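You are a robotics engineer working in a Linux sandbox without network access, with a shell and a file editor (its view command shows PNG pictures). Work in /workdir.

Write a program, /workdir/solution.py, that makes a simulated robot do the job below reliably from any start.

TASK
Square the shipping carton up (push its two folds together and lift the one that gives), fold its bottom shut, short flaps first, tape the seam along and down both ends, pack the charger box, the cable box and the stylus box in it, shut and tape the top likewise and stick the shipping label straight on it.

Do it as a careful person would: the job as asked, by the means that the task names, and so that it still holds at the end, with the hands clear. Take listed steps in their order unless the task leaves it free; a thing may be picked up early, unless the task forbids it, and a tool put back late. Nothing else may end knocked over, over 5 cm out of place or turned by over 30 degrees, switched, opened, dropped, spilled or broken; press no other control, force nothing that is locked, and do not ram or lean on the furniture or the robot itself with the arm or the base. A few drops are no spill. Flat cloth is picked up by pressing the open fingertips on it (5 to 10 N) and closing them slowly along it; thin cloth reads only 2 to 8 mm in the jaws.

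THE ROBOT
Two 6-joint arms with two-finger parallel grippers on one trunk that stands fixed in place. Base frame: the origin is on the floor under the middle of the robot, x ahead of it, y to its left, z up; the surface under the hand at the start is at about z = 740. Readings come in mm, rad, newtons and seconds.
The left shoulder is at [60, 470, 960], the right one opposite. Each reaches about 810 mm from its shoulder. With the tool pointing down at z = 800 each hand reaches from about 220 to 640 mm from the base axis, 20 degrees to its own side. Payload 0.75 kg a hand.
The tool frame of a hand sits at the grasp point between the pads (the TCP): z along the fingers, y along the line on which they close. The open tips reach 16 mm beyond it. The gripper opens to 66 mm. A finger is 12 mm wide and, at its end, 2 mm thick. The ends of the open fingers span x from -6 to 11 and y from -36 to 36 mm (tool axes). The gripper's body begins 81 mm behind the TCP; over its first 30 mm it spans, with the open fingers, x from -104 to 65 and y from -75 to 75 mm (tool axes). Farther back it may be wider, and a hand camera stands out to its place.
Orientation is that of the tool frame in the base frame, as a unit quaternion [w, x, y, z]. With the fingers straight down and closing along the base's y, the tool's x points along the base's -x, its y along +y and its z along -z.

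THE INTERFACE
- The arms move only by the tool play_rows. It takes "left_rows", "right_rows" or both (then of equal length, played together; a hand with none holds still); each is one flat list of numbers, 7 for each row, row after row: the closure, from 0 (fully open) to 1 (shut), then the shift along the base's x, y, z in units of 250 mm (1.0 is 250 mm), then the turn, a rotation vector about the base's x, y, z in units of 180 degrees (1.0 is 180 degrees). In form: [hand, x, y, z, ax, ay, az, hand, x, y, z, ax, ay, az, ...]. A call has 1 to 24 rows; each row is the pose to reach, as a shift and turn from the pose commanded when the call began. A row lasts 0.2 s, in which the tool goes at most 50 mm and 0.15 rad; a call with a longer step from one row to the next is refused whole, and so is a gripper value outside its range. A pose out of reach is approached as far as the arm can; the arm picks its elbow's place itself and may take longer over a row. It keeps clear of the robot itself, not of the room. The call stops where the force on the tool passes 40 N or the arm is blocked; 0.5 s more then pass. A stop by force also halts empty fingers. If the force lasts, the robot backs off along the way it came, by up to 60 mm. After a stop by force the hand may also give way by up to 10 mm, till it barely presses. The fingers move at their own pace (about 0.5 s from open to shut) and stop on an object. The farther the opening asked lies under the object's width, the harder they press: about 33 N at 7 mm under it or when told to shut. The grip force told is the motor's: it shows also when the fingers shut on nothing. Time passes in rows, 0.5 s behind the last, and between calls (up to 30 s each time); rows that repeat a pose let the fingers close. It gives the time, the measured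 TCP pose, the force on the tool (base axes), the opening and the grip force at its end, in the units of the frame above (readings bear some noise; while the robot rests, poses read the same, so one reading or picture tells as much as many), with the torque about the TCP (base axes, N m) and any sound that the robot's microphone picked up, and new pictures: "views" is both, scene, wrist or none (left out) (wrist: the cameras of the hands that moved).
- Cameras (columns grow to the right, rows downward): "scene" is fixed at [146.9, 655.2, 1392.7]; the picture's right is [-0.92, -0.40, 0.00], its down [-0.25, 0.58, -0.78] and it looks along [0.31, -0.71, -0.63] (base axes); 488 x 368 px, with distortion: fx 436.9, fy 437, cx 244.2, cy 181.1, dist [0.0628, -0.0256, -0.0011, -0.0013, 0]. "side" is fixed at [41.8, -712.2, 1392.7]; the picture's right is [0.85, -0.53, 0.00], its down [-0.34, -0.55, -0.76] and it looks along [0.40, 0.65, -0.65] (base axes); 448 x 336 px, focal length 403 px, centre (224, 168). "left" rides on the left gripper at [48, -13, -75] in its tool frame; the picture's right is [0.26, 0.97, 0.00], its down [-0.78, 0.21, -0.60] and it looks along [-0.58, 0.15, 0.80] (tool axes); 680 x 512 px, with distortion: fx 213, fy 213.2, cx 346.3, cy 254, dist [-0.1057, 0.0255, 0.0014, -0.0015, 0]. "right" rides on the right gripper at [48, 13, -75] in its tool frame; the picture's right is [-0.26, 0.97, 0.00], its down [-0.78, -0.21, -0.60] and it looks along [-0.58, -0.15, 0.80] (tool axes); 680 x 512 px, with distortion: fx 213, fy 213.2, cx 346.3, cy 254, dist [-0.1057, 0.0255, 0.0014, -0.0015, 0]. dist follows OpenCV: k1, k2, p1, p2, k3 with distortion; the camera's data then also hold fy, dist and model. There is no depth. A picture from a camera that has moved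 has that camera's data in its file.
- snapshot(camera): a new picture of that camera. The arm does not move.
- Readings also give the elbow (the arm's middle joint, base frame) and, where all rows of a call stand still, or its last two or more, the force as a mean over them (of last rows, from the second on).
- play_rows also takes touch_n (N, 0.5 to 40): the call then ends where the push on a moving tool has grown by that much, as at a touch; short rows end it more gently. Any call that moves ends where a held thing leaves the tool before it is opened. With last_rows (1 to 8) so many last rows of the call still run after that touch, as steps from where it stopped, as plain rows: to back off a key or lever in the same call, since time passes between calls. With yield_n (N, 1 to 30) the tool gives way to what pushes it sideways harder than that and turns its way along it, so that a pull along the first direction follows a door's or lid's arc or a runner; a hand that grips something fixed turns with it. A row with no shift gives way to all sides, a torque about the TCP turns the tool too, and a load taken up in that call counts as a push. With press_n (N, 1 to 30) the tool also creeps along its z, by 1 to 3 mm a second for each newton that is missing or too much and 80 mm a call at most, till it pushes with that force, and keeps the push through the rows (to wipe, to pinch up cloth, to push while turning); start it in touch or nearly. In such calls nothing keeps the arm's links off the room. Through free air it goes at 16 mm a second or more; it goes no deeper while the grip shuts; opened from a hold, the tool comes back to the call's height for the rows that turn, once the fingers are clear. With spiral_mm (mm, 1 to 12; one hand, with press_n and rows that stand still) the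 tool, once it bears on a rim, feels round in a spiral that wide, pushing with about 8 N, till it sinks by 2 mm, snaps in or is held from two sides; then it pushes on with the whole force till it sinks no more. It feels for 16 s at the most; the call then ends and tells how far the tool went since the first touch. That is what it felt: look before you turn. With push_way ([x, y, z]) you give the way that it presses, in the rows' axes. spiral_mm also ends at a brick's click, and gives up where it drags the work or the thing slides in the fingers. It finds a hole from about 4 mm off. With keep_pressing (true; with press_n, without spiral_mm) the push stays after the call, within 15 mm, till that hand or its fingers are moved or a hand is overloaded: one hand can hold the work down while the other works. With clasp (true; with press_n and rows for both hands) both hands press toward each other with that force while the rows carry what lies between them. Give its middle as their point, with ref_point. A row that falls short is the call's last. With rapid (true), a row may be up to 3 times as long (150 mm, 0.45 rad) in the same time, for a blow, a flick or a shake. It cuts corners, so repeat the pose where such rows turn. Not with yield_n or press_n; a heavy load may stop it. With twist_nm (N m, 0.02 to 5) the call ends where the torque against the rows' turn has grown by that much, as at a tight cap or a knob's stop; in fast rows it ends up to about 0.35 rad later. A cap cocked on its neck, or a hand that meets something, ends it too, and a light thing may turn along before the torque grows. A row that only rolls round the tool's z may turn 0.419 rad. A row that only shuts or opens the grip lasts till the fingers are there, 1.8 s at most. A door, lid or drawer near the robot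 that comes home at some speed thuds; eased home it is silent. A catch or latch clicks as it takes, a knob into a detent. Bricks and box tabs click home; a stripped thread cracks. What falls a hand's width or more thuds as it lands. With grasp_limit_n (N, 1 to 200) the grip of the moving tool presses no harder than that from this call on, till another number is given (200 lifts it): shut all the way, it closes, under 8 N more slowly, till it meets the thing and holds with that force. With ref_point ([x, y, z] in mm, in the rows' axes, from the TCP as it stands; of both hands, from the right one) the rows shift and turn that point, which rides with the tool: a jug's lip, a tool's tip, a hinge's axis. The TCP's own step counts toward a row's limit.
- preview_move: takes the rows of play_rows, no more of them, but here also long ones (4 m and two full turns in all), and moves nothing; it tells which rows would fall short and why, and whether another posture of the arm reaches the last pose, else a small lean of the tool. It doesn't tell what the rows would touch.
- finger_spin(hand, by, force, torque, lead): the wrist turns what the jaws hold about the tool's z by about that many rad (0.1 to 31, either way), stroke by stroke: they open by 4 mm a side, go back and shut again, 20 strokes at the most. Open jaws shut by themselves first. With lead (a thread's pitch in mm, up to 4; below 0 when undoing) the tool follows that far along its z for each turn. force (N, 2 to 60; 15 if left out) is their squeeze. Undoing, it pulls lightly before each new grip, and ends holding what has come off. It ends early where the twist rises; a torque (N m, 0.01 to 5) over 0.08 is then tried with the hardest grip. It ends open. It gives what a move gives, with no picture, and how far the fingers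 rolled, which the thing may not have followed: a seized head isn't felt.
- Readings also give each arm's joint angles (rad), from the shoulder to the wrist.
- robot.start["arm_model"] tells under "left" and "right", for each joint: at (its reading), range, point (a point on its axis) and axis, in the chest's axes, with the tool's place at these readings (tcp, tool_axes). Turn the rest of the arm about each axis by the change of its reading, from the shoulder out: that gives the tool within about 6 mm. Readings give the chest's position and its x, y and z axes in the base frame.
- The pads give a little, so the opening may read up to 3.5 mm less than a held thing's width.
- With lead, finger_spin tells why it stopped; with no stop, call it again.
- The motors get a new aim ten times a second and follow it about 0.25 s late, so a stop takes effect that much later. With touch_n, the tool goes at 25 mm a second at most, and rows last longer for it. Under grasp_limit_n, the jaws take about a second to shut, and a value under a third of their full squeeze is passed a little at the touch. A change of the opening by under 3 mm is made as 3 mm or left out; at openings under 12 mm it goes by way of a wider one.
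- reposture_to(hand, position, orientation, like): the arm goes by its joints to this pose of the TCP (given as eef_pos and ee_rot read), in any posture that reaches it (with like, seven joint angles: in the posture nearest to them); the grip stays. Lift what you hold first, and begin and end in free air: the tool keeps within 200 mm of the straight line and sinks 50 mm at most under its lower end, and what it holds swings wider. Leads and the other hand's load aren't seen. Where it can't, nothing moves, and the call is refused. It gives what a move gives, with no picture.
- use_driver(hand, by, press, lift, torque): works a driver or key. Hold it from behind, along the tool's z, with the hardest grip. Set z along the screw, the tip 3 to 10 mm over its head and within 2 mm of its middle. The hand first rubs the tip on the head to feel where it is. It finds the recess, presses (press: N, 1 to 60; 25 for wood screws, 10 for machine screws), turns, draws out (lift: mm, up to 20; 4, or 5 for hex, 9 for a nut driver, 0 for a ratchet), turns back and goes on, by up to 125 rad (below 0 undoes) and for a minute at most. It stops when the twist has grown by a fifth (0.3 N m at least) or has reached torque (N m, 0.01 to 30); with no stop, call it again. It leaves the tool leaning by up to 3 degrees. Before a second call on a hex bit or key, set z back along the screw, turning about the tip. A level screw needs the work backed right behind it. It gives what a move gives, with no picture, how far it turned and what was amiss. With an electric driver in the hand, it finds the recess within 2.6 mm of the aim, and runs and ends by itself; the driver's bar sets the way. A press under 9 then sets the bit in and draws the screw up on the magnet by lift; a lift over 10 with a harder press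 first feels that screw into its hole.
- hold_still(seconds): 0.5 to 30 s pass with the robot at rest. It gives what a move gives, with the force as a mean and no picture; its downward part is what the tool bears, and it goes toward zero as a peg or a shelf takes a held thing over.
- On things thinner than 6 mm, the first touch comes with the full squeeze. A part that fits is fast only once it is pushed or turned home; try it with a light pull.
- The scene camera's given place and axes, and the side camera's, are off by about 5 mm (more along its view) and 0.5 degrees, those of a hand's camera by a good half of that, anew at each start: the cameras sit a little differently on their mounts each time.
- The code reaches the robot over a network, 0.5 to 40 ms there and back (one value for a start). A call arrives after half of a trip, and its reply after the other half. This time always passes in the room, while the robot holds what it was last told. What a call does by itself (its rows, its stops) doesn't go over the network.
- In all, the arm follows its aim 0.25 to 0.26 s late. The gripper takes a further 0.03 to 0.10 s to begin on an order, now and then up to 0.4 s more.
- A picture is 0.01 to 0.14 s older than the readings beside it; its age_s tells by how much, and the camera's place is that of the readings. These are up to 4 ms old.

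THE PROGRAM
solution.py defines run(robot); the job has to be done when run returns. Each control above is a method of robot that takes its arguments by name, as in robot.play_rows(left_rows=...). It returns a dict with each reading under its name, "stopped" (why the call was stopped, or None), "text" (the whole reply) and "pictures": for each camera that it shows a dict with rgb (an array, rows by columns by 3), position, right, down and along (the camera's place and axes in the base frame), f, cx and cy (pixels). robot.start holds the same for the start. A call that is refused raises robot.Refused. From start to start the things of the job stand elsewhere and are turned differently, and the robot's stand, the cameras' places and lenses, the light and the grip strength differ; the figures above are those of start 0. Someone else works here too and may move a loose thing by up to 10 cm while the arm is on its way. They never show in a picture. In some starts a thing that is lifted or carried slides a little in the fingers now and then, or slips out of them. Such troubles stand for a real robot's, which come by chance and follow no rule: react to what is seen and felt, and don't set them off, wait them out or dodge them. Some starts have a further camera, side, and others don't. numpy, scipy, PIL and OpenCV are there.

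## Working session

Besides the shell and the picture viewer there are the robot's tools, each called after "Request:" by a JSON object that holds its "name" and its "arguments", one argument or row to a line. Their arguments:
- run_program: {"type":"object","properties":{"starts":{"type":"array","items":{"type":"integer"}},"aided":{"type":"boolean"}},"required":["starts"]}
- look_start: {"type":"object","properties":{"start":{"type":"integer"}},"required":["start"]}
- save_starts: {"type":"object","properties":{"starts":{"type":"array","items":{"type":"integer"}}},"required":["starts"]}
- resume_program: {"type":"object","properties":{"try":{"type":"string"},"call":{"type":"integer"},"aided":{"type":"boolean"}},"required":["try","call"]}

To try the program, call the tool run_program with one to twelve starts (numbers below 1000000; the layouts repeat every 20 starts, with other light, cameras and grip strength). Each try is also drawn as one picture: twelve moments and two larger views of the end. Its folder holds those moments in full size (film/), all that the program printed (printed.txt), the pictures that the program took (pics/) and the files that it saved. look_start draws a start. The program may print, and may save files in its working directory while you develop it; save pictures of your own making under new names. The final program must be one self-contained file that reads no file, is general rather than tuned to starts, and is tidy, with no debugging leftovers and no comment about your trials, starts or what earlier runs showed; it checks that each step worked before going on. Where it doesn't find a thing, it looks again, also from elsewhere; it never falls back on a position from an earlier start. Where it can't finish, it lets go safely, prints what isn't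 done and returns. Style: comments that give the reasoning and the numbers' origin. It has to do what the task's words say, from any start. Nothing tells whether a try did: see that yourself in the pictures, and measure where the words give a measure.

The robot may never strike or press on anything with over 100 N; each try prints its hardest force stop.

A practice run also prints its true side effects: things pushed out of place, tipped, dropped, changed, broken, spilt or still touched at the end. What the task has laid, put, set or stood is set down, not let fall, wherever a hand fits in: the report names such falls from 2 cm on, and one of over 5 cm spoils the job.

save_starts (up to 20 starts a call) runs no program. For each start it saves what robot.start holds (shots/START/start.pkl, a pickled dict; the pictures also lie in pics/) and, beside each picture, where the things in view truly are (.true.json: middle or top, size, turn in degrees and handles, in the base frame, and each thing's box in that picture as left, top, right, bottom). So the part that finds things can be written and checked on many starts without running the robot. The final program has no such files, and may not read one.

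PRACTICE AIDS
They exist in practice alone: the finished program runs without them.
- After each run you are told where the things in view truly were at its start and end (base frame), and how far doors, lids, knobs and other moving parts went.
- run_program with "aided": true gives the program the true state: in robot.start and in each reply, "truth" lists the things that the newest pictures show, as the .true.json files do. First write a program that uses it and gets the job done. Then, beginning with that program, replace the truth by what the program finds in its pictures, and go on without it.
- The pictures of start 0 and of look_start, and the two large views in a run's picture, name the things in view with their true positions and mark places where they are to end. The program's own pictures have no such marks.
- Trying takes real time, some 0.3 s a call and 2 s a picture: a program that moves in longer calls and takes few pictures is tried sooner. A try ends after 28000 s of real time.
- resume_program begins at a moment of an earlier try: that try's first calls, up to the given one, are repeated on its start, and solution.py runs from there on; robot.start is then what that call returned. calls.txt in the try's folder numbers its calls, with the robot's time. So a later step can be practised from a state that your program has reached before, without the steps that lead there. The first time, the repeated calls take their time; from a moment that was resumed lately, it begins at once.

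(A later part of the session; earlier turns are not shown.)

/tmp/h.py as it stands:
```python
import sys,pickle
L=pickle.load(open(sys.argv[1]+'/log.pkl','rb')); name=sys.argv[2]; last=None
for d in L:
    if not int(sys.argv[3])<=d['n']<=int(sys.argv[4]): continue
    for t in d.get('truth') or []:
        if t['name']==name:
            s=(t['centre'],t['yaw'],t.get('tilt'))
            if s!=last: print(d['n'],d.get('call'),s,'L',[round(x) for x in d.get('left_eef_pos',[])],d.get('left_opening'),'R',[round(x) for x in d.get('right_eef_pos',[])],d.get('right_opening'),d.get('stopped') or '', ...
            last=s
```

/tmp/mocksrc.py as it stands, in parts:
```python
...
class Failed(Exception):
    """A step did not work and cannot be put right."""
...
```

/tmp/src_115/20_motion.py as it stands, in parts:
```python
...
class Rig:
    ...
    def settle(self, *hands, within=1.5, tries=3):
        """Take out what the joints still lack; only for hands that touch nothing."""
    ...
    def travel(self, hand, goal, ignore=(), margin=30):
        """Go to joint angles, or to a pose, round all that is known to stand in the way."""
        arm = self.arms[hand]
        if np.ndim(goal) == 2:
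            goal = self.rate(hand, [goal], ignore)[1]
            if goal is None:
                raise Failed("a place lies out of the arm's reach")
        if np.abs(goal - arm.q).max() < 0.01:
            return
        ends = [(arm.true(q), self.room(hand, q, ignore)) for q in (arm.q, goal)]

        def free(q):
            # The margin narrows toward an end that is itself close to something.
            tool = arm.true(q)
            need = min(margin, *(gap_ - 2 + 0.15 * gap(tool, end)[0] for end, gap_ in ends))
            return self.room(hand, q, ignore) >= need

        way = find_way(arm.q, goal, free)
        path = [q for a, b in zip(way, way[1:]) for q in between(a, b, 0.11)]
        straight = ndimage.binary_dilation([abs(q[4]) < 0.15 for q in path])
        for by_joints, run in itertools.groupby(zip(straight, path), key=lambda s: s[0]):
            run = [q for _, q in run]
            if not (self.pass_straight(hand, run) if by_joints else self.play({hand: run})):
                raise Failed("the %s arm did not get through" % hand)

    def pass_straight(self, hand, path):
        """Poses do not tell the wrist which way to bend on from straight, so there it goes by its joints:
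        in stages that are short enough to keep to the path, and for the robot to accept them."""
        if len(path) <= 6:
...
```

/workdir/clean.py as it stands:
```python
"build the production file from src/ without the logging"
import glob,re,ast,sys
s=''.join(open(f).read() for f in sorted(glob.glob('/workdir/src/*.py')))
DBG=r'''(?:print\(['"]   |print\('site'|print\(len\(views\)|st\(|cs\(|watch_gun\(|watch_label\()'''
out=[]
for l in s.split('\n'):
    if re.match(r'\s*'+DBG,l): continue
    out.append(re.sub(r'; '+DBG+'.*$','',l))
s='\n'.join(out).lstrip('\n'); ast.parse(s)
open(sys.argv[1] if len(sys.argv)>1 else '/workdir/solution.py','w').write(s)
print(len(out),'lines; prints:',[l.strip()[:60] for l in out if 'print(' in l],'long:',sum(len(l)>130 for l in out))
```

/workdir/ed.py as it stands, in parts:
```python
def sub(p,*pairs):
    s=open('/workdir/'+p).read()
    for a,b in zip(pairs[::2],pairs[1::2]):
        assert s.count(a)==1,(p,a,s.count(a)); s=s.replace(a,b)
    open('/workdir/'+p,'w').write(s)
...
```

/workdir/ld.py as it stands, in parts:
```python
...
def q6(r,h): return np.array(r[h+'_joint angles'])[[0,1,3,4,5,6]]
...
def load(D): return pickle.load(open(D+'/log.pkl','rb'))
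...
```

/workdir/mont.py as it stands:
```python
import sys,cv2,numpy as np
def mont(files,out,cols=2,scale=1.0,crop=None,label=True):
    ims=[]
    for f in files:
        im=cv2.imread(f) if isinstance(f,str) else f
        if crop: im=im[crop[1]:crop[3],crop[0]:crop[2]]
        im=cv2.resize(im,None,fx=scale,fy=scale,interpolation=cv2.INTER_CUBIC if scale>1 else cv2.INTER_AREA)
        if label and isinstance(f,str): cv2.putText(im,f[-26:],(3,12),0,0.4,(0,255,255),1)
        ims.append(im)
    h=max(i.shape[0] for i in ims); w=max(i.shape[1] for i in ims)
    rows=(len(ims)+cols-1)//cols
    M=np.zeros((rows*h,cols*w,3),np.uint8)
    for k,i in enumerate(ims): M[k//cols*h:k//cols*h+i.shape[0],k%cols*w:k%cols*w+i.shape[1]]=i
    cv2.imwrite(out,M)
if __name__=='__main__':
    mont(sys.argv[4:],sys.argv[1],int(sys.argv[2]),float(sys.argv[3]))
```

```bash
cd /workdir && cat > /tmp/r2.py <<'E'
import sys; sys.path.insert(0,'/workdir')
from ld import *
np.set_printoptions(precision=2)
L=load('runs/110_start231')
print([d['n'] for d in L if d['call']=='reposture_to'])
for d in L[368:402]:
    if 'left_eef_pos' in d: print(d['n'],d['call'],d['right_eef_pos'],q6(d,'right'),d['right_force'],d['right_opening'])
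print([d['text'] for d in L if d['call']=='reposture_to'][3])
E
python3 /tmp/r2.py; sed -n 118,140p runs/110_start231/out.txt | cut -c1-160
```

```text
[32, 36, 46, 47, 50, 199, 231, 232, 372, 477, 550, 1097, 1113]
369 play_rows [417.8, -643.9, 777.8] [-0.45  0.47  1.93 -0.02  0.7  -0.68] [6.1, -2.8, 8.3] 21.8
370 play_rows [541.9, -603.4, 1047.6] [-0.36  0.25  1.34  0.24  1.22 -0.64] [0.2, -0.5, -12.7] 21.8
371 play_rows [401.2, -599.0, 1249.0] [-0.43 -0.64  2.12  0.6   0.22 -0.78] [10.2, -4.4, 4.3] 21.8
372 reposture_to [384.8, -587.1, 1200.8] [-0.41 -0.72  2.27  0.61  0.19 -0.76] [10.2, -3.0, 2.6] 21.8
373 play_rows [361.4, -520.4, 1067.8] [-0.33 -0.74  2.48  0.59  0.45 -0.66] [-0.7, 0.5, 0.6] 21.8
374 play_rows [360.9, -520.0, 1066.9] [-0.33 -0.74  2.49  0.59  0.45 -0.66] [-0.4, -0.1, 1.0] 21.8
375 play_rows [361.3, -518.7, 1066.4] [-0.33 -0.74  2.49  0.61  0.45 -0.68] [-1.8, 0.0, -1.2] 21.8
376 play_rows [361.0, -518.6, 1065.6] [-0.33 -0.74  2.49  0.61  0.45 -0.67] [-0.3, 1.6, -1.4] 21.8
377 play_rows [360.8, -518.9, 1064.8] [-0.33 -0.74  2.49  0.6   0.45 -0.66] [-1.2, -2.6, 1.0] 21.8
379 play_rows [362.8, -518.9, 1067.9] [-0.28 -0.69  2.39  0.35  0.58 -0.41] [-8.3, 1.0, -11.4] 21.8
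380 play_rows [362.8, -518.5, 1068.0] [-0.28 -0.69  2.39  0.35  0.59 -0.42] [-7.1, 2.5, -11.1] 21.8
381 play_rows [363.3, -518.4, 1067.5] [-0.28 -0.69  2.38  0.35  0.59 -0.42] [-7.1, 4.2, -11.3] 21.8
382 play_rows [363.1, -519.0, 1067.3] [-0.28 -0.69  2.38  0.34  0.59 -0.41] [-4.5, 0.3, -6.7] 21.8
383 play_rows [363.9, -518.6, 1068.4] [-0.29 -0.69  2.38  0.36  0.59 -0.43] [-3.0, 4.1, -8.4] 21.8
385 play_rows [365.1, -519.7, 1069.2] [-0.26 -0.63  2.29  0.23  0.72 -0.3 ] [-7.2, 1.1, -11.2] 21.8
386 play_rows [365.3, -519.8, 1069.5] [-0.26 -0.63  2.29  0.23  0.72 -0.3 ] [-7.4, 1.0, -11.4] 21.8
387 play_rows [365.3, -519.5, 1069.4] [-0.25 -0.63  2.29  0.21  0.72 -0.28] [-7.8, 0.9, -9.6] 21.8
388 play_rows [365.1, -519.2, 1069.3] [-0.25 -0.63  2.29  0.21  0.73 -0.28] [-7.0, 3.1, -9.3] 21.8
389 play_rows [365.1, -518.7, 1069.7] [-0.26 -0.63  2.29  0.23  0.73 -0.3 ] [-5.3, 3.7, -9.0] 21.8
391 play_rows [365.3, -518.8, 1070.2] [-0.26 -0.63  2.29  0.23  0.73 -0.3 ] [-4.6, 3.6, -8.3] 21.8
396 play_rows [365.5, -518.8, 1070.7] [-0.26 -0.63  2.29  0.23  0.73 -0.3 ] [-5.2, 3.0, -7.8] 21.8
397 play_rows [365.8, -519.0, 1071.0] [-0.26 -0.63  2.28  0.23  0.73 -0.3 ] [-3.1, 2.5, -6.3] 21.8
398 play_rows [365.8, -519.0, 1071.1] [-0.26 -0.63  2.28  0.23  0.73 -0.3 ] [-3.7, 1.6, -5.4] 21.8
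399 play_rows [365.9, -519.1, 1071.1] [-0.26 -0.63  2.28  0.23  0.73 -0.3 ] [-2.7, 2.0, -5.2] 21.8
400 play_rows [384.7, -304.3, 1181.6] [ 0.41 -0.56  2.02  0.19  0.63  0.56] [-0.5, -1.3, 3.1] 21.8
401 play_rows [384.6, -301.9, 1166.7] [ 0.41 -0.56  2.06  0.21  0.59  0.54] [4.5, 3.0, 2.9] 21.8
t: 120.9
left_eef_pos: [147.7, -135.4, 968.1]
left_ee_rot: [0.311, 0.302, 0.777, -0.456]
left_force: [1.9, -15.9, -4.1]
left_torque: [0.21, 0.14, -0.08]
left_opening: 65.9
left_finger_force: 0.1
left_joint angles: [1.463, 0.421, 0.0, 1.724, 0.576, -0.202, 0.082]
left_elbow: [79.1, 294.0, 1208.9]
right_eef_pos: [312.7, -378.2, 1112.8]
right_ee_rot: [0.041, 0.001, 0.999, 0.011]
right_force: [-2.3, -1.1, -0.7]
right_torque: [0.03, -0.04, 0.0]
right_opening: 65.9
right_finger_force: 0.1
right_joint angles: [0.354, -0.34, 0.0, 1.747, -0.007, 1.651, 0.354]
right_elbow: [18.9, -484.9, 1262.9]
chest position: [-0.0, -0.0, 960.1]
chest axes: [[1.0, 0.0, 0.0], [0.0, 1.0, 0.0], [0.0, 0.0, 1.0]]
== 4 taping the bottom
   carton share 0.80
#358 sight_carton [ 382. -214.  866.] y8 err [-6  1  0  0  0  0] skew -2 (-2) [51 96 52 95] ([51 94 52 96])
   gaps [-165 -155 -145 -135 -125 -115 -105  -95  -85  -75  -65  -55  -45  -35  -25  -15   -5    5   15   25   35   45   55   65   75   85   95  105  115  125  
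   approach right 0 of 2 gap 111 [-0.4  0.3  1.9 -0.   1.  -0.7]
   gun share 0.77
#364 sight_gun err -11 1 0.6
   gun share 0.85
#367 sight_gun err -12 1 0.7
   hold share 0.70
#378 sight_hold lean 61.0 (61.6) handle [10.  1. 16.] roller err [-2. -2. -3.]
   hold share 0.70
#384 sight_hold lean 60.2 (60.2) handle [ 9.  1. 17.] roller err [-1. -1. -4.]
   hold share 0.79
#390 sight_hold lean 50.6 (50.8) handle [10.  1. 18.] roller err [-1. -1. -4.]
   carton share 0.82
#395 sight_carton [ 382. -215.  866.] y8 err [-6  0  0  0  0  0] skew -2 (-2) [51 94 52 96] ([51 94 52 96])
   approach left 0 of 4 gap 126 [ 1.   0.7  1.   0.5  0.7 -0.7]
#400 (20, 45, 36) roller [-2. 14. 48.] phi 35 lean 2 play -0 e [-5.  1.  7.] C [ 388. -215.] 8 
   hold share 0.74
#402 sight_hold lean 50.8 (50.7) handle [10.  0. 18.] roller err [-1. -0. -4.]
#402 ('steer', 20, 30, 36) roller [-4. 18. 33.] phi 35 lean 1 play -0 e [-6.  4.  8.] C [ 388. -215.] 8 
#403 (20, -4, 36) roller [ 3. 28. 11.] phi 38 lean 2 play 0 e [-3.  3. 12.] C [ 388. -215.] 8 rip
```

```bash
cd /workdir && python3 - <<'E'
from ed import sub
sub('src/20_motion.py','''                raise Failed("the %s arm did not get through" % hand)
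''','''                raise Failed("the %s arm did not get through" % hand)
        # A move by the joints leaves the command unknown by up to 15 mm.
        if straight.any():
            self.settle(hand, within=4)
''')
E
cat src/40_calibrate.py src/50_see.py
```

```text
# ---------------------------------------------------------------- calibration
# The flat carton is the pattern. Its frame: origin on the table under its middle, x toward the top
# flaps, y toward the left fold. It is 370 x 254 mm; the long flaps reach to 127, the short to 123.

def flat_outline():
    """The flat carton's upper edges, the card to their left; the first ten make the outline."""
    def top(x, y):
        return x, y, 12.5 if y < 35 else 11.5 - 0.03 * (y - 38)
    outline = [(127, -182, 127, 32), (123, 38, 123, 182), (53, -182, 127, -182), (123, 182, 53, 182)]
    slots = [(127, 32, 53, 32), (53, 38, 123, 38)]
    folds = [(-48, -185, 48, -185), (48, 185, -48, 185)]

    def mirrored(lines):
        return lines + [(-c, d, -a, b) for a, b, c, d in lines]
    return [(top(a, b), top(c, d)) for a, b, c, d in mirrored(outline) + folds + mirrored(slots)]


def card_image(view):
    """Card is brighter than the wood, and yellower."""
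    return view.log @ np.float32((-1, 2, 0))


def slopes(view, image, blur):
    smooth = cv2.GaussianBlur(image, (0, 0), blur)
    return np.dstack([cv2.Sobel(smooth, cv2.CV_32F, *d) / 8 * view.free for d in ((1, 0), (0, 1))])


def find_flat(view, x=(230, 600), y=(-480, -60), yaw=(-40, 50)):
    """The flat carton's pose that fits the view best, roughly."""
    slope = slopes(view, card_image(view), 3.5)
    points, tangents = edge_points(flat_outline()[:10], 5)
    spots = np.dstack(np.meshgrid(np.arange(*x, 8), np.arange(*y, 8), TABLE)[:3]).reshape(-1, 1, 3)
    best = (-np.inf, None)
    for angle in np.arange(*yaw, 3):
        turned = turn(EZ, angle)
        pixels, normals = view.across(spots + at(turned, points), at(turned, tangents))
        score = np.clip(-(view.sample(slope, pixels) * normals).sum(2), -0.01, 0.025).sum(1)
        best = max(best, (score.max(), pose(spots[score.argmax(), 0]) @ turned), key=lambda b: b[0])
    return best[1]


def locate_camera(view, flat, degrees, mm=30):
    """The camera's pose over the flat carton and its covariance; None if the edges do not fit."""
    points, tangents = edge_points(flat_outline(), 14)
    points, tangents = at(flat, points), tangents @ flat[:3, :3].T
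    image = card_image(view)
    slope = slopes(view, image, 2.5)
    shown = view.sees(view.project(points), points)[:140:2]

    def score(d):
        pixels, normals = view.across(points[:140:2], tangents[:140:2], nudged(view.camera, d))
        return np.clip(-(view.sample(slope, pixels) * normals).sum(1), 0, 0.03) @ shown

    steps = np.radians(np.arange(-degrees, degrees + 0.1, min(degrees / 3, 1.5)))
    d = max((vec(0, 0, 0, *w) for w in itertools.product(steps, repeat=3)), key=score)
    for reach in (12, 10, 7, 5, 3, 2.5)[2 * (degrees < 2):]:
        pixels, normals, good, seen = view.edges(image, points, tangents, reach, nudged(view.camera, d))
        good[140:] &= reach <= 5
        if good.sum() < 40:
            return None

        def misfit(d):
            off = ((view.project(points, nudged(view.camera, d)) - pixels) * normals).sum(1)[good]
            # Stray edges count less than by their square; a shift of the camera by mm counts as one pixel.
            return np.r_[off / (1 + (3 * off / reach) ** 2) ** 0.25, d[:3] / mm]

        fit = optimize.least_squares(misfit, d, x_scale=[1] * 3 + [0.005] * 3)
        d = fit.x
    if (np.abs(fit.fun) < 0.65).sum() < 0.65 * seen.sum():
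        return None
    return inv(flat) @ nudged(view.camera, d), np.linalg.inv(fit.jac.T @ fit.jac)


# How large each error may be, from the task sheet: joints (rad), foot, camera place (mm) and axes.
ERROR_SIZE = np.r_[np.radians([0.5, 0.5, 0.5, 3, 3, 3]), 4, 4, 4, 2.5, 2.5, 2.5, np.radians([0.3] * 3)]


def adjust(rig, sightings, flat):
    """Fit the arms' errors and the carton's pose to the sightings; gives that pose."""
    noise = np.diag(np.r_[[0.7] * 3, [0.002] * 3] ** 2)
    weights = [np.linalg.inv(np.linalg.cholesky(spread + noise)) for _, _, spread in sightings]

    def misfit(x):
        errors = dict(zip(HANDS, x[3:].reshape(2, -1) * ERROR_SIZE))
        return np.concatenate([weight @ offset(placed_camera(view, rig.arms[view.name], errors[view.name]),
                                               flat_pose(*x[:3]) @ seen)
                               for (view, seen, _), weight in zip(sightings, weights)] + [x[3:]])

    start = np.concatenate([flat[:2, 3], [yaw_of(flat)]] + [rig.arms[hand].error / ERROR_SIZE for hand in HANDS])
    fit = optimize.least_squares(misfit, start, loss="soft_l1", f_scale=2.5)
    for hand, error in zip(HANDS, fit.x[3:].reshape(2, -1) * ERROR_SIZE):
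        rig.arms[hand].error = error
    return flat_pose(*fit.x[:3])


def park(rig, hand):
    """High up on the hand's own side, out of the other's way."""
    rig.travel(hand, vec(0.35, -0.35, 1.75, 0, 1.65, 0.35))


def calibrate(rig):
    """Look at the flat carton from many postures. Gives its pose and the views."""
    views, sightings, flat = [], [], None
    rig.travel("right", aim((330, -270, 1090), (0.1, 0, -1), EY))
    park(rig, "left")
    for hand in ("right", "left"):
        arm = rig.arms[hand]
        if flat is None:
            flat = find_flat(look(rig, hand))
        choice = viewpoints(rig, hand, flat[:3, 3], (220, 420), (0, 60), 1500)
        visited, count = [], 0
        while count < 7 and len(visited) < 14 and choice:
            # Postures that differ most tell the joints' errors apart best.
            q = max(choice, key=lambda q: min((np.linalg.norm((q - v) * (2, 2, 2, 1, 1, 0.5)) for v in visited),
                                              default=-np.abs(q - arm.q).sum()))
            visited.append(q)
            rig.travel(hand, q)
            views.append(look(rig, hand))
            views[-1].shade(rig.things["robot"])
            sighting = locate_camera(views[-1], flat, 3 if count >= 2 else 9)
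            if sighting is not None:
                count += 1
                sightings.append((views[-1],) + sighting)
                flat = adjust(rig, sightings, flat)
        park(rig, hand)
        if count < 4:
            raise Failed("the flat carton does not show clearly")
    for name in rig.fixed:
        views.append(look(rig, name))
        views[-1].shade(rig.things["robot"])
        sighting = locate_camera(views[-1], flat, 1.5, 2)
        print('   fixed',name,None if sighting is None else offset(rig.fixed[name],flat @ sighting[0])*(1,1,1,57,57,57))
        if sighting is not None:
            views[-1].camera = rig.fixed[name] = flat @ sighting[0]
    for view in views[:-len(rig.fixed)]:
        view.camera = placed_camera(view, rig.arms[view.name])
    return flat, views


# ---------------------------------------------------------- finding the things

CELL = 3.0                                  # mm to a pixel of the plan views
# Mixtures of the tones that show the things' edges.
WHITER, BLUER, REDDER, CARD = (0.7, 0.5, 0), (0, 1, 0), (0, 0, -1.5), (1, 0.5, 1.67)
WHOLE_TABLE = (100, 960, -900, 620)


def plan_view(views, colour, height, region):
    """How much each place at this height has the colour, from -1 to 1, by all views; 0 where none sees it."""
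    x, y = np.meshgrid(np.arange(*region[:2], CELL), np.arange(*region[2:], CELL))
    points = np.dstack([x, y, np.full(x.shape, TABLE + height)])
    total, weights = 0, 1e-5
    for view in views:
        pixels, sight = view.project(points), view.camera[:3, 3] - points
        # Near and steep views count most.
        weight = view.sees(pixels, points) * np.maximum(sight[..., 2], 0) / (sight ** 2).sum(2)
        total, weights = total + weight * (2 * view.like(colour, pixels) - 1), weights + weight
    return np.float32(total / weights)


def oblong(length, width, x0=0, y0=0):
    """A shape tells how far each point lies outside it."""
    return lambda x, y: np.maximum(np.abs(x - x0) - length / 2, np.abs(y - y0) - width / 2)


def match(views, colour, height, region, shape, size, yaws, ground=None):
    """The poses at which a shape of this colour, with a rim of another colour or of the ground's, fits best."""
    plan = plan_view(views, colour, height, region)
    rest = plan_view(views, ground, height, region) if ground else -plan
    x, y = np.meshgrid(*[CELL * np.arange(-(size // CELL), size // CELL + 1)] * 2)
    scores = []
    for yaw in np.radians(yaws):
        out = shape(np.cos(yaw) * x + np.sin(yaw) * y, np.cos(yaw) * y - np.sin(yaw) * x)
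        scores.append(sum(cv2.filter2D(image, -1, np.float32(part / part.sum() / 2), borderType=cv2.BORDER_CONSTANT)
                          for image, part in ((plan, out < 0), (rest, (out > 0) & (out < 15)))))
    best, which = np.max(scores, 0), np.argmax(scores, 0)
    peaks = np.argwhere((best == ndimage.maximum_filter(best, 25)) & (best > max(best.max() - 0.25, 0.1)))
    return [flat_pose(region[0] + CELL * i, region[2] + CELL * j, yaws[which[j, i]], TABLE + height)
            for j, i in sorted(peaks, key=lambda p: -best[tuple(p)])[:3]]


def surest(fits):
    """Of (thing, share) pairs the one with the greatest share."""
    return max(fits, key=lambda fit: fit[1], default=(None, 0))


def fit_edges(views, images, outline, start, spread, reaches, signed=True, noise=0.7):
    """Fit a model's numbers to the edges in the views. outline(numbers, view) gives points and tangents, and spread
    how far off each number may be. Gives the numbers, and the share of the visible edges that they explain."""
    numbers = start = np.asarray(start, float)
    steps = np.diag(np.asarray(spread, float))
    for reach in reaches:
        slopes_, misfits, scales, count = [np.zeros((0, len(start)))], [np.zeros(0)], [np.zeros(0)], 0
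        for view, image in zip(views, images):
            points, tangents, shown = outline(numbers, view)
            if not shown.any():
                continue
            points, tangents = points[shown], tangents[shown]
            # Reach and misfit are in mm at the thing, since the cameras' own errors are.
            size = np.median(np.linalg.norm(points - view.camera[:3, 3], axis=1)) / view.focal[0]
            pixels, normals, good, seen = view.edges(image, points, tangents, max(reach / size, 2), signed=signed)
            here, weight = view.project(points), size / (noise + 0.5 * size)
            there = np.array([view.project(outline(numbers + 0.01 * step, view)[0][shown]) for step in steps])
            slopes_.append(weight * ((there - here) * normals).sum(2).T[good] / 0.01)
            misfits.append(weight * ((pixels - here) * normals).sum(1)[good])
            scales.append(np.full(good.sum(), max(0.4 * reach * weight / size, 1)))
            count += seen.sum()
        slope, misfit, prior = np.vstack(slopes_), np.concatenate(misfits), (start - numbers) / spread
        d = np.zeros(len(start))
        for _ in range(8):
            weighted = slope.T / (1 + ((misfit - slope @ d) / np.concatenate(scales)) ** 2)
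            d = np.linalg.solve(weighted @ slope + 4 * np.eye(len(d)), weighted @ misfit + 4 * prior)
        numbers = numbers + d * spread
    return numbers, (np.abs(misfit - slope @ d) < 1.5).sum() / (count + 5)


def fit_lying(views, tone, frame, edges, reaches=(8, 5, 3)):
    """Fit the place and turn of a thing on the table. edges(eye) gives its outline as seen from there, in its frame."""
    outlines = {view: edge_points(edges(at(inv(frame), view.camera[:3, 3])), 8) for view in views}

    def placed(d):
        return frame @ flat_pose(*d, 0)

    def outline(d, view):
        points, tangents = outlines[view]
        return at(placed(d), points), tangents @ placed(d)[:3, :3].T, np.ones(len(points), bool)

    d, share = fit_edges(views, [view.tones @ np.float32(tone) for view in views], outline, (0, 0, 0), (8, 8, 6), reaches)
    return placed(d), share


def loop(corners):
    return list(zip(corners, np.roll(corners, -1, 0)))


def silhouette(size, eye):
    """The edges round a box at the origin as seen from the eye, the box to their left."""
    edges = set()
    for k, s in itertools.product(range(3), (-1, 1)):
        if s * eye[k] > size[k] / 2:
            face = [tuple(np.roll((s, u, s * v), k)) for u, v in ((1, 1), (-1, 1), (-1, -1), (1, -1))]
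            edges |= set(zip(face, face[1:] + face[:1]))
    return [np.multiply(edge, size) / 2 for edge in sorted(edges) if edge[::-1] not in edges]


def around(frame, reach):
    return frame[0, 3] - reach, frame[0, 3] + reach, frame[1, 3] - reach, frame[1, 3] + reach


def shade(job, views, *ignore):
    for view in views:
        view.shade(job.rig.blocks(("table", "unknown") + ignore))


def find_table(job, views):
    """The table's front and left edges: up to them the wood outweighs all else."""
    x0, _, y0, _ = WHOLE_TABLE
    wood = plan_view(views, "brown", 0, WHOLE_TABLE) - 0.1

    def cells(start, a, b):
        return slice(int((a - start) / CELL), int((b - start) / CELL))

    job.front = 450 - CELL * np.argmax(np.cumsum(wood[cells(y0, -600, 200), cells(x0, x0, 450)].mean(0)[::-1]))
    job.left_edge = CELL * np.argmax(np.cumsum(wood[cells(y0, 0, 620), cells(x0, job.front, job.front + 450)].mean(1)))


def spot_leaflet(job, views):
    """Its white face rises from the wood along a 420 mm line, and leans back by 20 degrees."""
    face = [(0, -210, 0), (96, -210, 265), (96, 210, 265), (0, 210, 0)]
    feet = match(views, "white", 0, (job.front + 250, 960, -700, 300),
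                 lambda x, y: oblong(24, 420, 12)(x, y) + 99 * (x > 24), 240, range(-40, 41, 2))
    for foot in feet[:1]:
        job.put_leaflet(fit_lying(views, WHITER, foot, lambda eye: loop(face), (15, 8, 4))[0] @ shift(96, 0, 0) @ turn(EZ, 90))
    return bool(feet)


def label_edges():
    return loop([(u * LABEL[0] / 2, v * LABEL[1] / 2, 0) for u, v in ((1, 1), (-1, 1), (-1, -1), (1, -1))])


def find_label(views, height, region):
    return surest(fit_lying(views, WHITER, frame, lambda eye: label_edges())
                  for frame in match(views, "white", height, region, oblong(*LABEL), 90, range(-90, 90, 4)))


def fit_label_end(view, label):
    """The label's shift, turn and rise as seen from just before its free end, which droops by 2 mm."""
    points, tangents = edge_points(label_edges(), 12)

    def outline(d, _):
        frame = label @ flat_pose(*d) @ turn(EY, -1.1, LABEL[0] / 2 * EX)
        return at(frame, points), tangents @ frame[:3, :3].T, np.ones(len(points), bool)

    return surest(fit_edges([view], [view.tones @ np.float32(WHITER)], outline, (0, 0, 0, rise), (10, 8, 2, 8),
                            (8, 5, 3, 2, 1.5), noise=0.4) for rise in (0, -10, 10))


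def spot_label(job, views, region):
    """A white oblong on the feeder, which is 75 mm high, dark, and lies under all of it but one end."""
    shade(job, views, "label", "feeder")
    label, share = find_label(views, 75, region)
    print('   label share %.2f' % share)
    if share < 0.35:
        return False
    dark = plan_view(views, "black", 75, around(label, 120))
    ends = [at(label, [(s * 70, y, 0) for y in range(-45, 46, 10)])[:, :2] - label[:2, 3] for s in (1, -1)]
    ahead, back = (dark[tuple(((end + 120) / CELL).astype(int).T[::-1])].mean() for end in ends)
    reversed_ = back > ahead if job.label is None else label[:3, 0] @ job.label[:3, 0] < 0
    job.put_label(label @ turn(EZ, 180 * reversed_))
    return True


def spot_gun(job, views, region):
    """The gun, by its red handle and hub. The orange roll tells which way it points and which side is up: after a fall
    it may lie on its back, where the plate covers the hub and half of the roll, or stand on either edge."""
    middle = vec(-90.5, -17.5, 0)

    def circle(radius, angles, z):
        return [(38 + radius * np.cos(a), 10 + radius * np.sin(a), z) for a in np.radians(angles)]

    # For each way to rest: the gun's pose over the table, points where orange shows from above, and how likely it is.
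    rests = [(shift(0, 0, 29), circle(46, range(0, 360, 15), 26), 1),
             (shift(0, 0, 21) @ turn(EX, 180), circle(46, range(30, 151, 10), -26), 1),
             (shift(0, 0, 49) @ turn(EY, -21) @ turn(EX, -90), circle(52, range(-130, -29, 10), 5), 0.8),
             (shift(0, 0, 46) @ turn(EY, -7) @ turn(EX, 90), circle(52, range(30, 151, 10), 5), 0.8)]

    def fit(bar, rest, ring, weight):
        def edges(eye):
            eye = at(inv(rest), eye)
            hub = loop(circle(37, range(0, 360, 20), 26)) * bool(eye[2] > 60)
            return at(rest, hub + [edge + middle for edge in silhouette((125, 21, 28), eye - middle)])

        foot = bar @ pose(-at(rest, middle) * (1, 1, 0) - 43 * EZ)
        foot, share = surest(fit_lying(views, REDDER, foot @ shift(along, 0, 0), edges) for along in (0, -12, 12))
        ring = at(foot @ rest, ring)
        orange = [view.like("orange", pixels)[view.sees(pixels, ring)] for view in views for pixels in [view.project(ring)]]
        return foot @ rest, weight * share * min(np.concatenate(orange).sum() / (sum(map(len, orange)) + 2) / 0.5, 1)

    shade(job, views, "gun")
    bars = match(views, "red", 43, region, oblong(125, 23), 80, range(0, 180, 4))
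    gun, share = surest(fit(bar @ turn(EZ, yaw), *rest) for bar in bars for yaw in (0, 180) for rest in rests)
    print('   gun share %.2f' % share)
    if share > 0.35:
        job.put_gun(gun)
    return share > 0.35


BOX_COLOURS = {"stylus box": "black", "cable box": "blue", "charger box": "white"}


def spot_box(job, views, region, box, sizes):
    """The box on the table in this region, lying in one of the ways that the sizes tell; the first is likeliest."""
    def fits(size):
        for frame in match(views, BOX_COLOURS[box.name], size[2], region, oblong(*size[:2]), size[0] / 2 + 24,
                           range(0, 180, 4), "brown"):
            frame, share = fit_lying(views, BLUER, moved(frame, -size[2] / 2 * EZ), lambda eye: silhouette(size, eye))
            yield (frame, size), share * (1 if size == sizes[0] else 0.85)

    shade(job, views, box.name)
    found, share = surest(fit for size in sizes for fit in fits(size))
    print('   %s share %.2f' % (box.name, share))
    if share < 0.25:
        return False
    frame, box.size = found
    job.put(box, frame if box.frame is None or frame[:3, 0] @ box.frame[:3, 0] > 0 else frame @ turn(EZ, 180))
    return True
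```

```bash
cd /workdir && timeout 550 python3 mock.py 1 11 2>&1 | tail -30
```

```text
1 13s ok ["squaring the carton 6 left ['clear_away:1654', 'put_aside:1643', 'carry:1599', 'robot']", "standing it up 8 right ['stand_up:1890', 'robot']"]
11 20s ok ["squaring the carton 1 left ['square:2690', 'open_up:1865', 'robot']", "labelling 6 left ['stick_label:2543', 'lay_label:2528', 'robot']"]
```

```bash
cd /workdir && python3 clean.py && python3 lint.py solution.py; cp solution.py exp/solution_117.py; rm -rf /tmp/src_117; cp -r src /tmp/src_117; wc solution.py; diff exp/solution_115.py solution.py
```

```text
2733 lines; prints: ['print("Trouble with %s: %s." % (name, trouble))', 'print("Not done: " + ", ".join(name for name, _ in STEPS[k:-', 'print("The carton is packed, taped and labelled.")'] long: 0
unused in densify {'rows'}
undefined set()
  2732  17914 131610 solution.py
498a499,501
>         # A move by the joints leaves the command unknown by up to 15 mm.
>         if straight.any():
>             self.settle(hand, within=4)
1398c1401
<     """Has the carton been moved since both hands saw it? The right one alone sees it less exactly, to about 8 mm and 3 degrees."""
---
>     """In case the carton has been moved since both hands saw it. One alone sees it only to 8 mm and 3 degrees."""
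2327c2330,2331
< def down_right_end(job):
---
> def down_right_end(job, z):
>     """The roller meets the wall at z, just under the edge; level with the edge it would climb back on top."""
2330c2334
<     _, dy, dz = steer(job, -END - 21, -4, 78)
---
>     _, dy, dz = steer(job, -END - 21, z, 78)
2333c2337
<         roll(job, [(-END + depth + dy, -4 + dz, 78)])
---
>         roll(job, [(-END + depth + dy, z + dz, 78)])
2345c2349
< def lay_strip(job):
---
> def lay_strip(job, wall_missed):
2357c2361
<     down_right_end(job)
---
>     down_right_end(job, -13 if wall_missed else -7)
2415c2419
<             lay_strip(job)
---
>             lay_strip(job, np.abs(gaps[gaps < 0]).min(initial=END) > END - 20)
```

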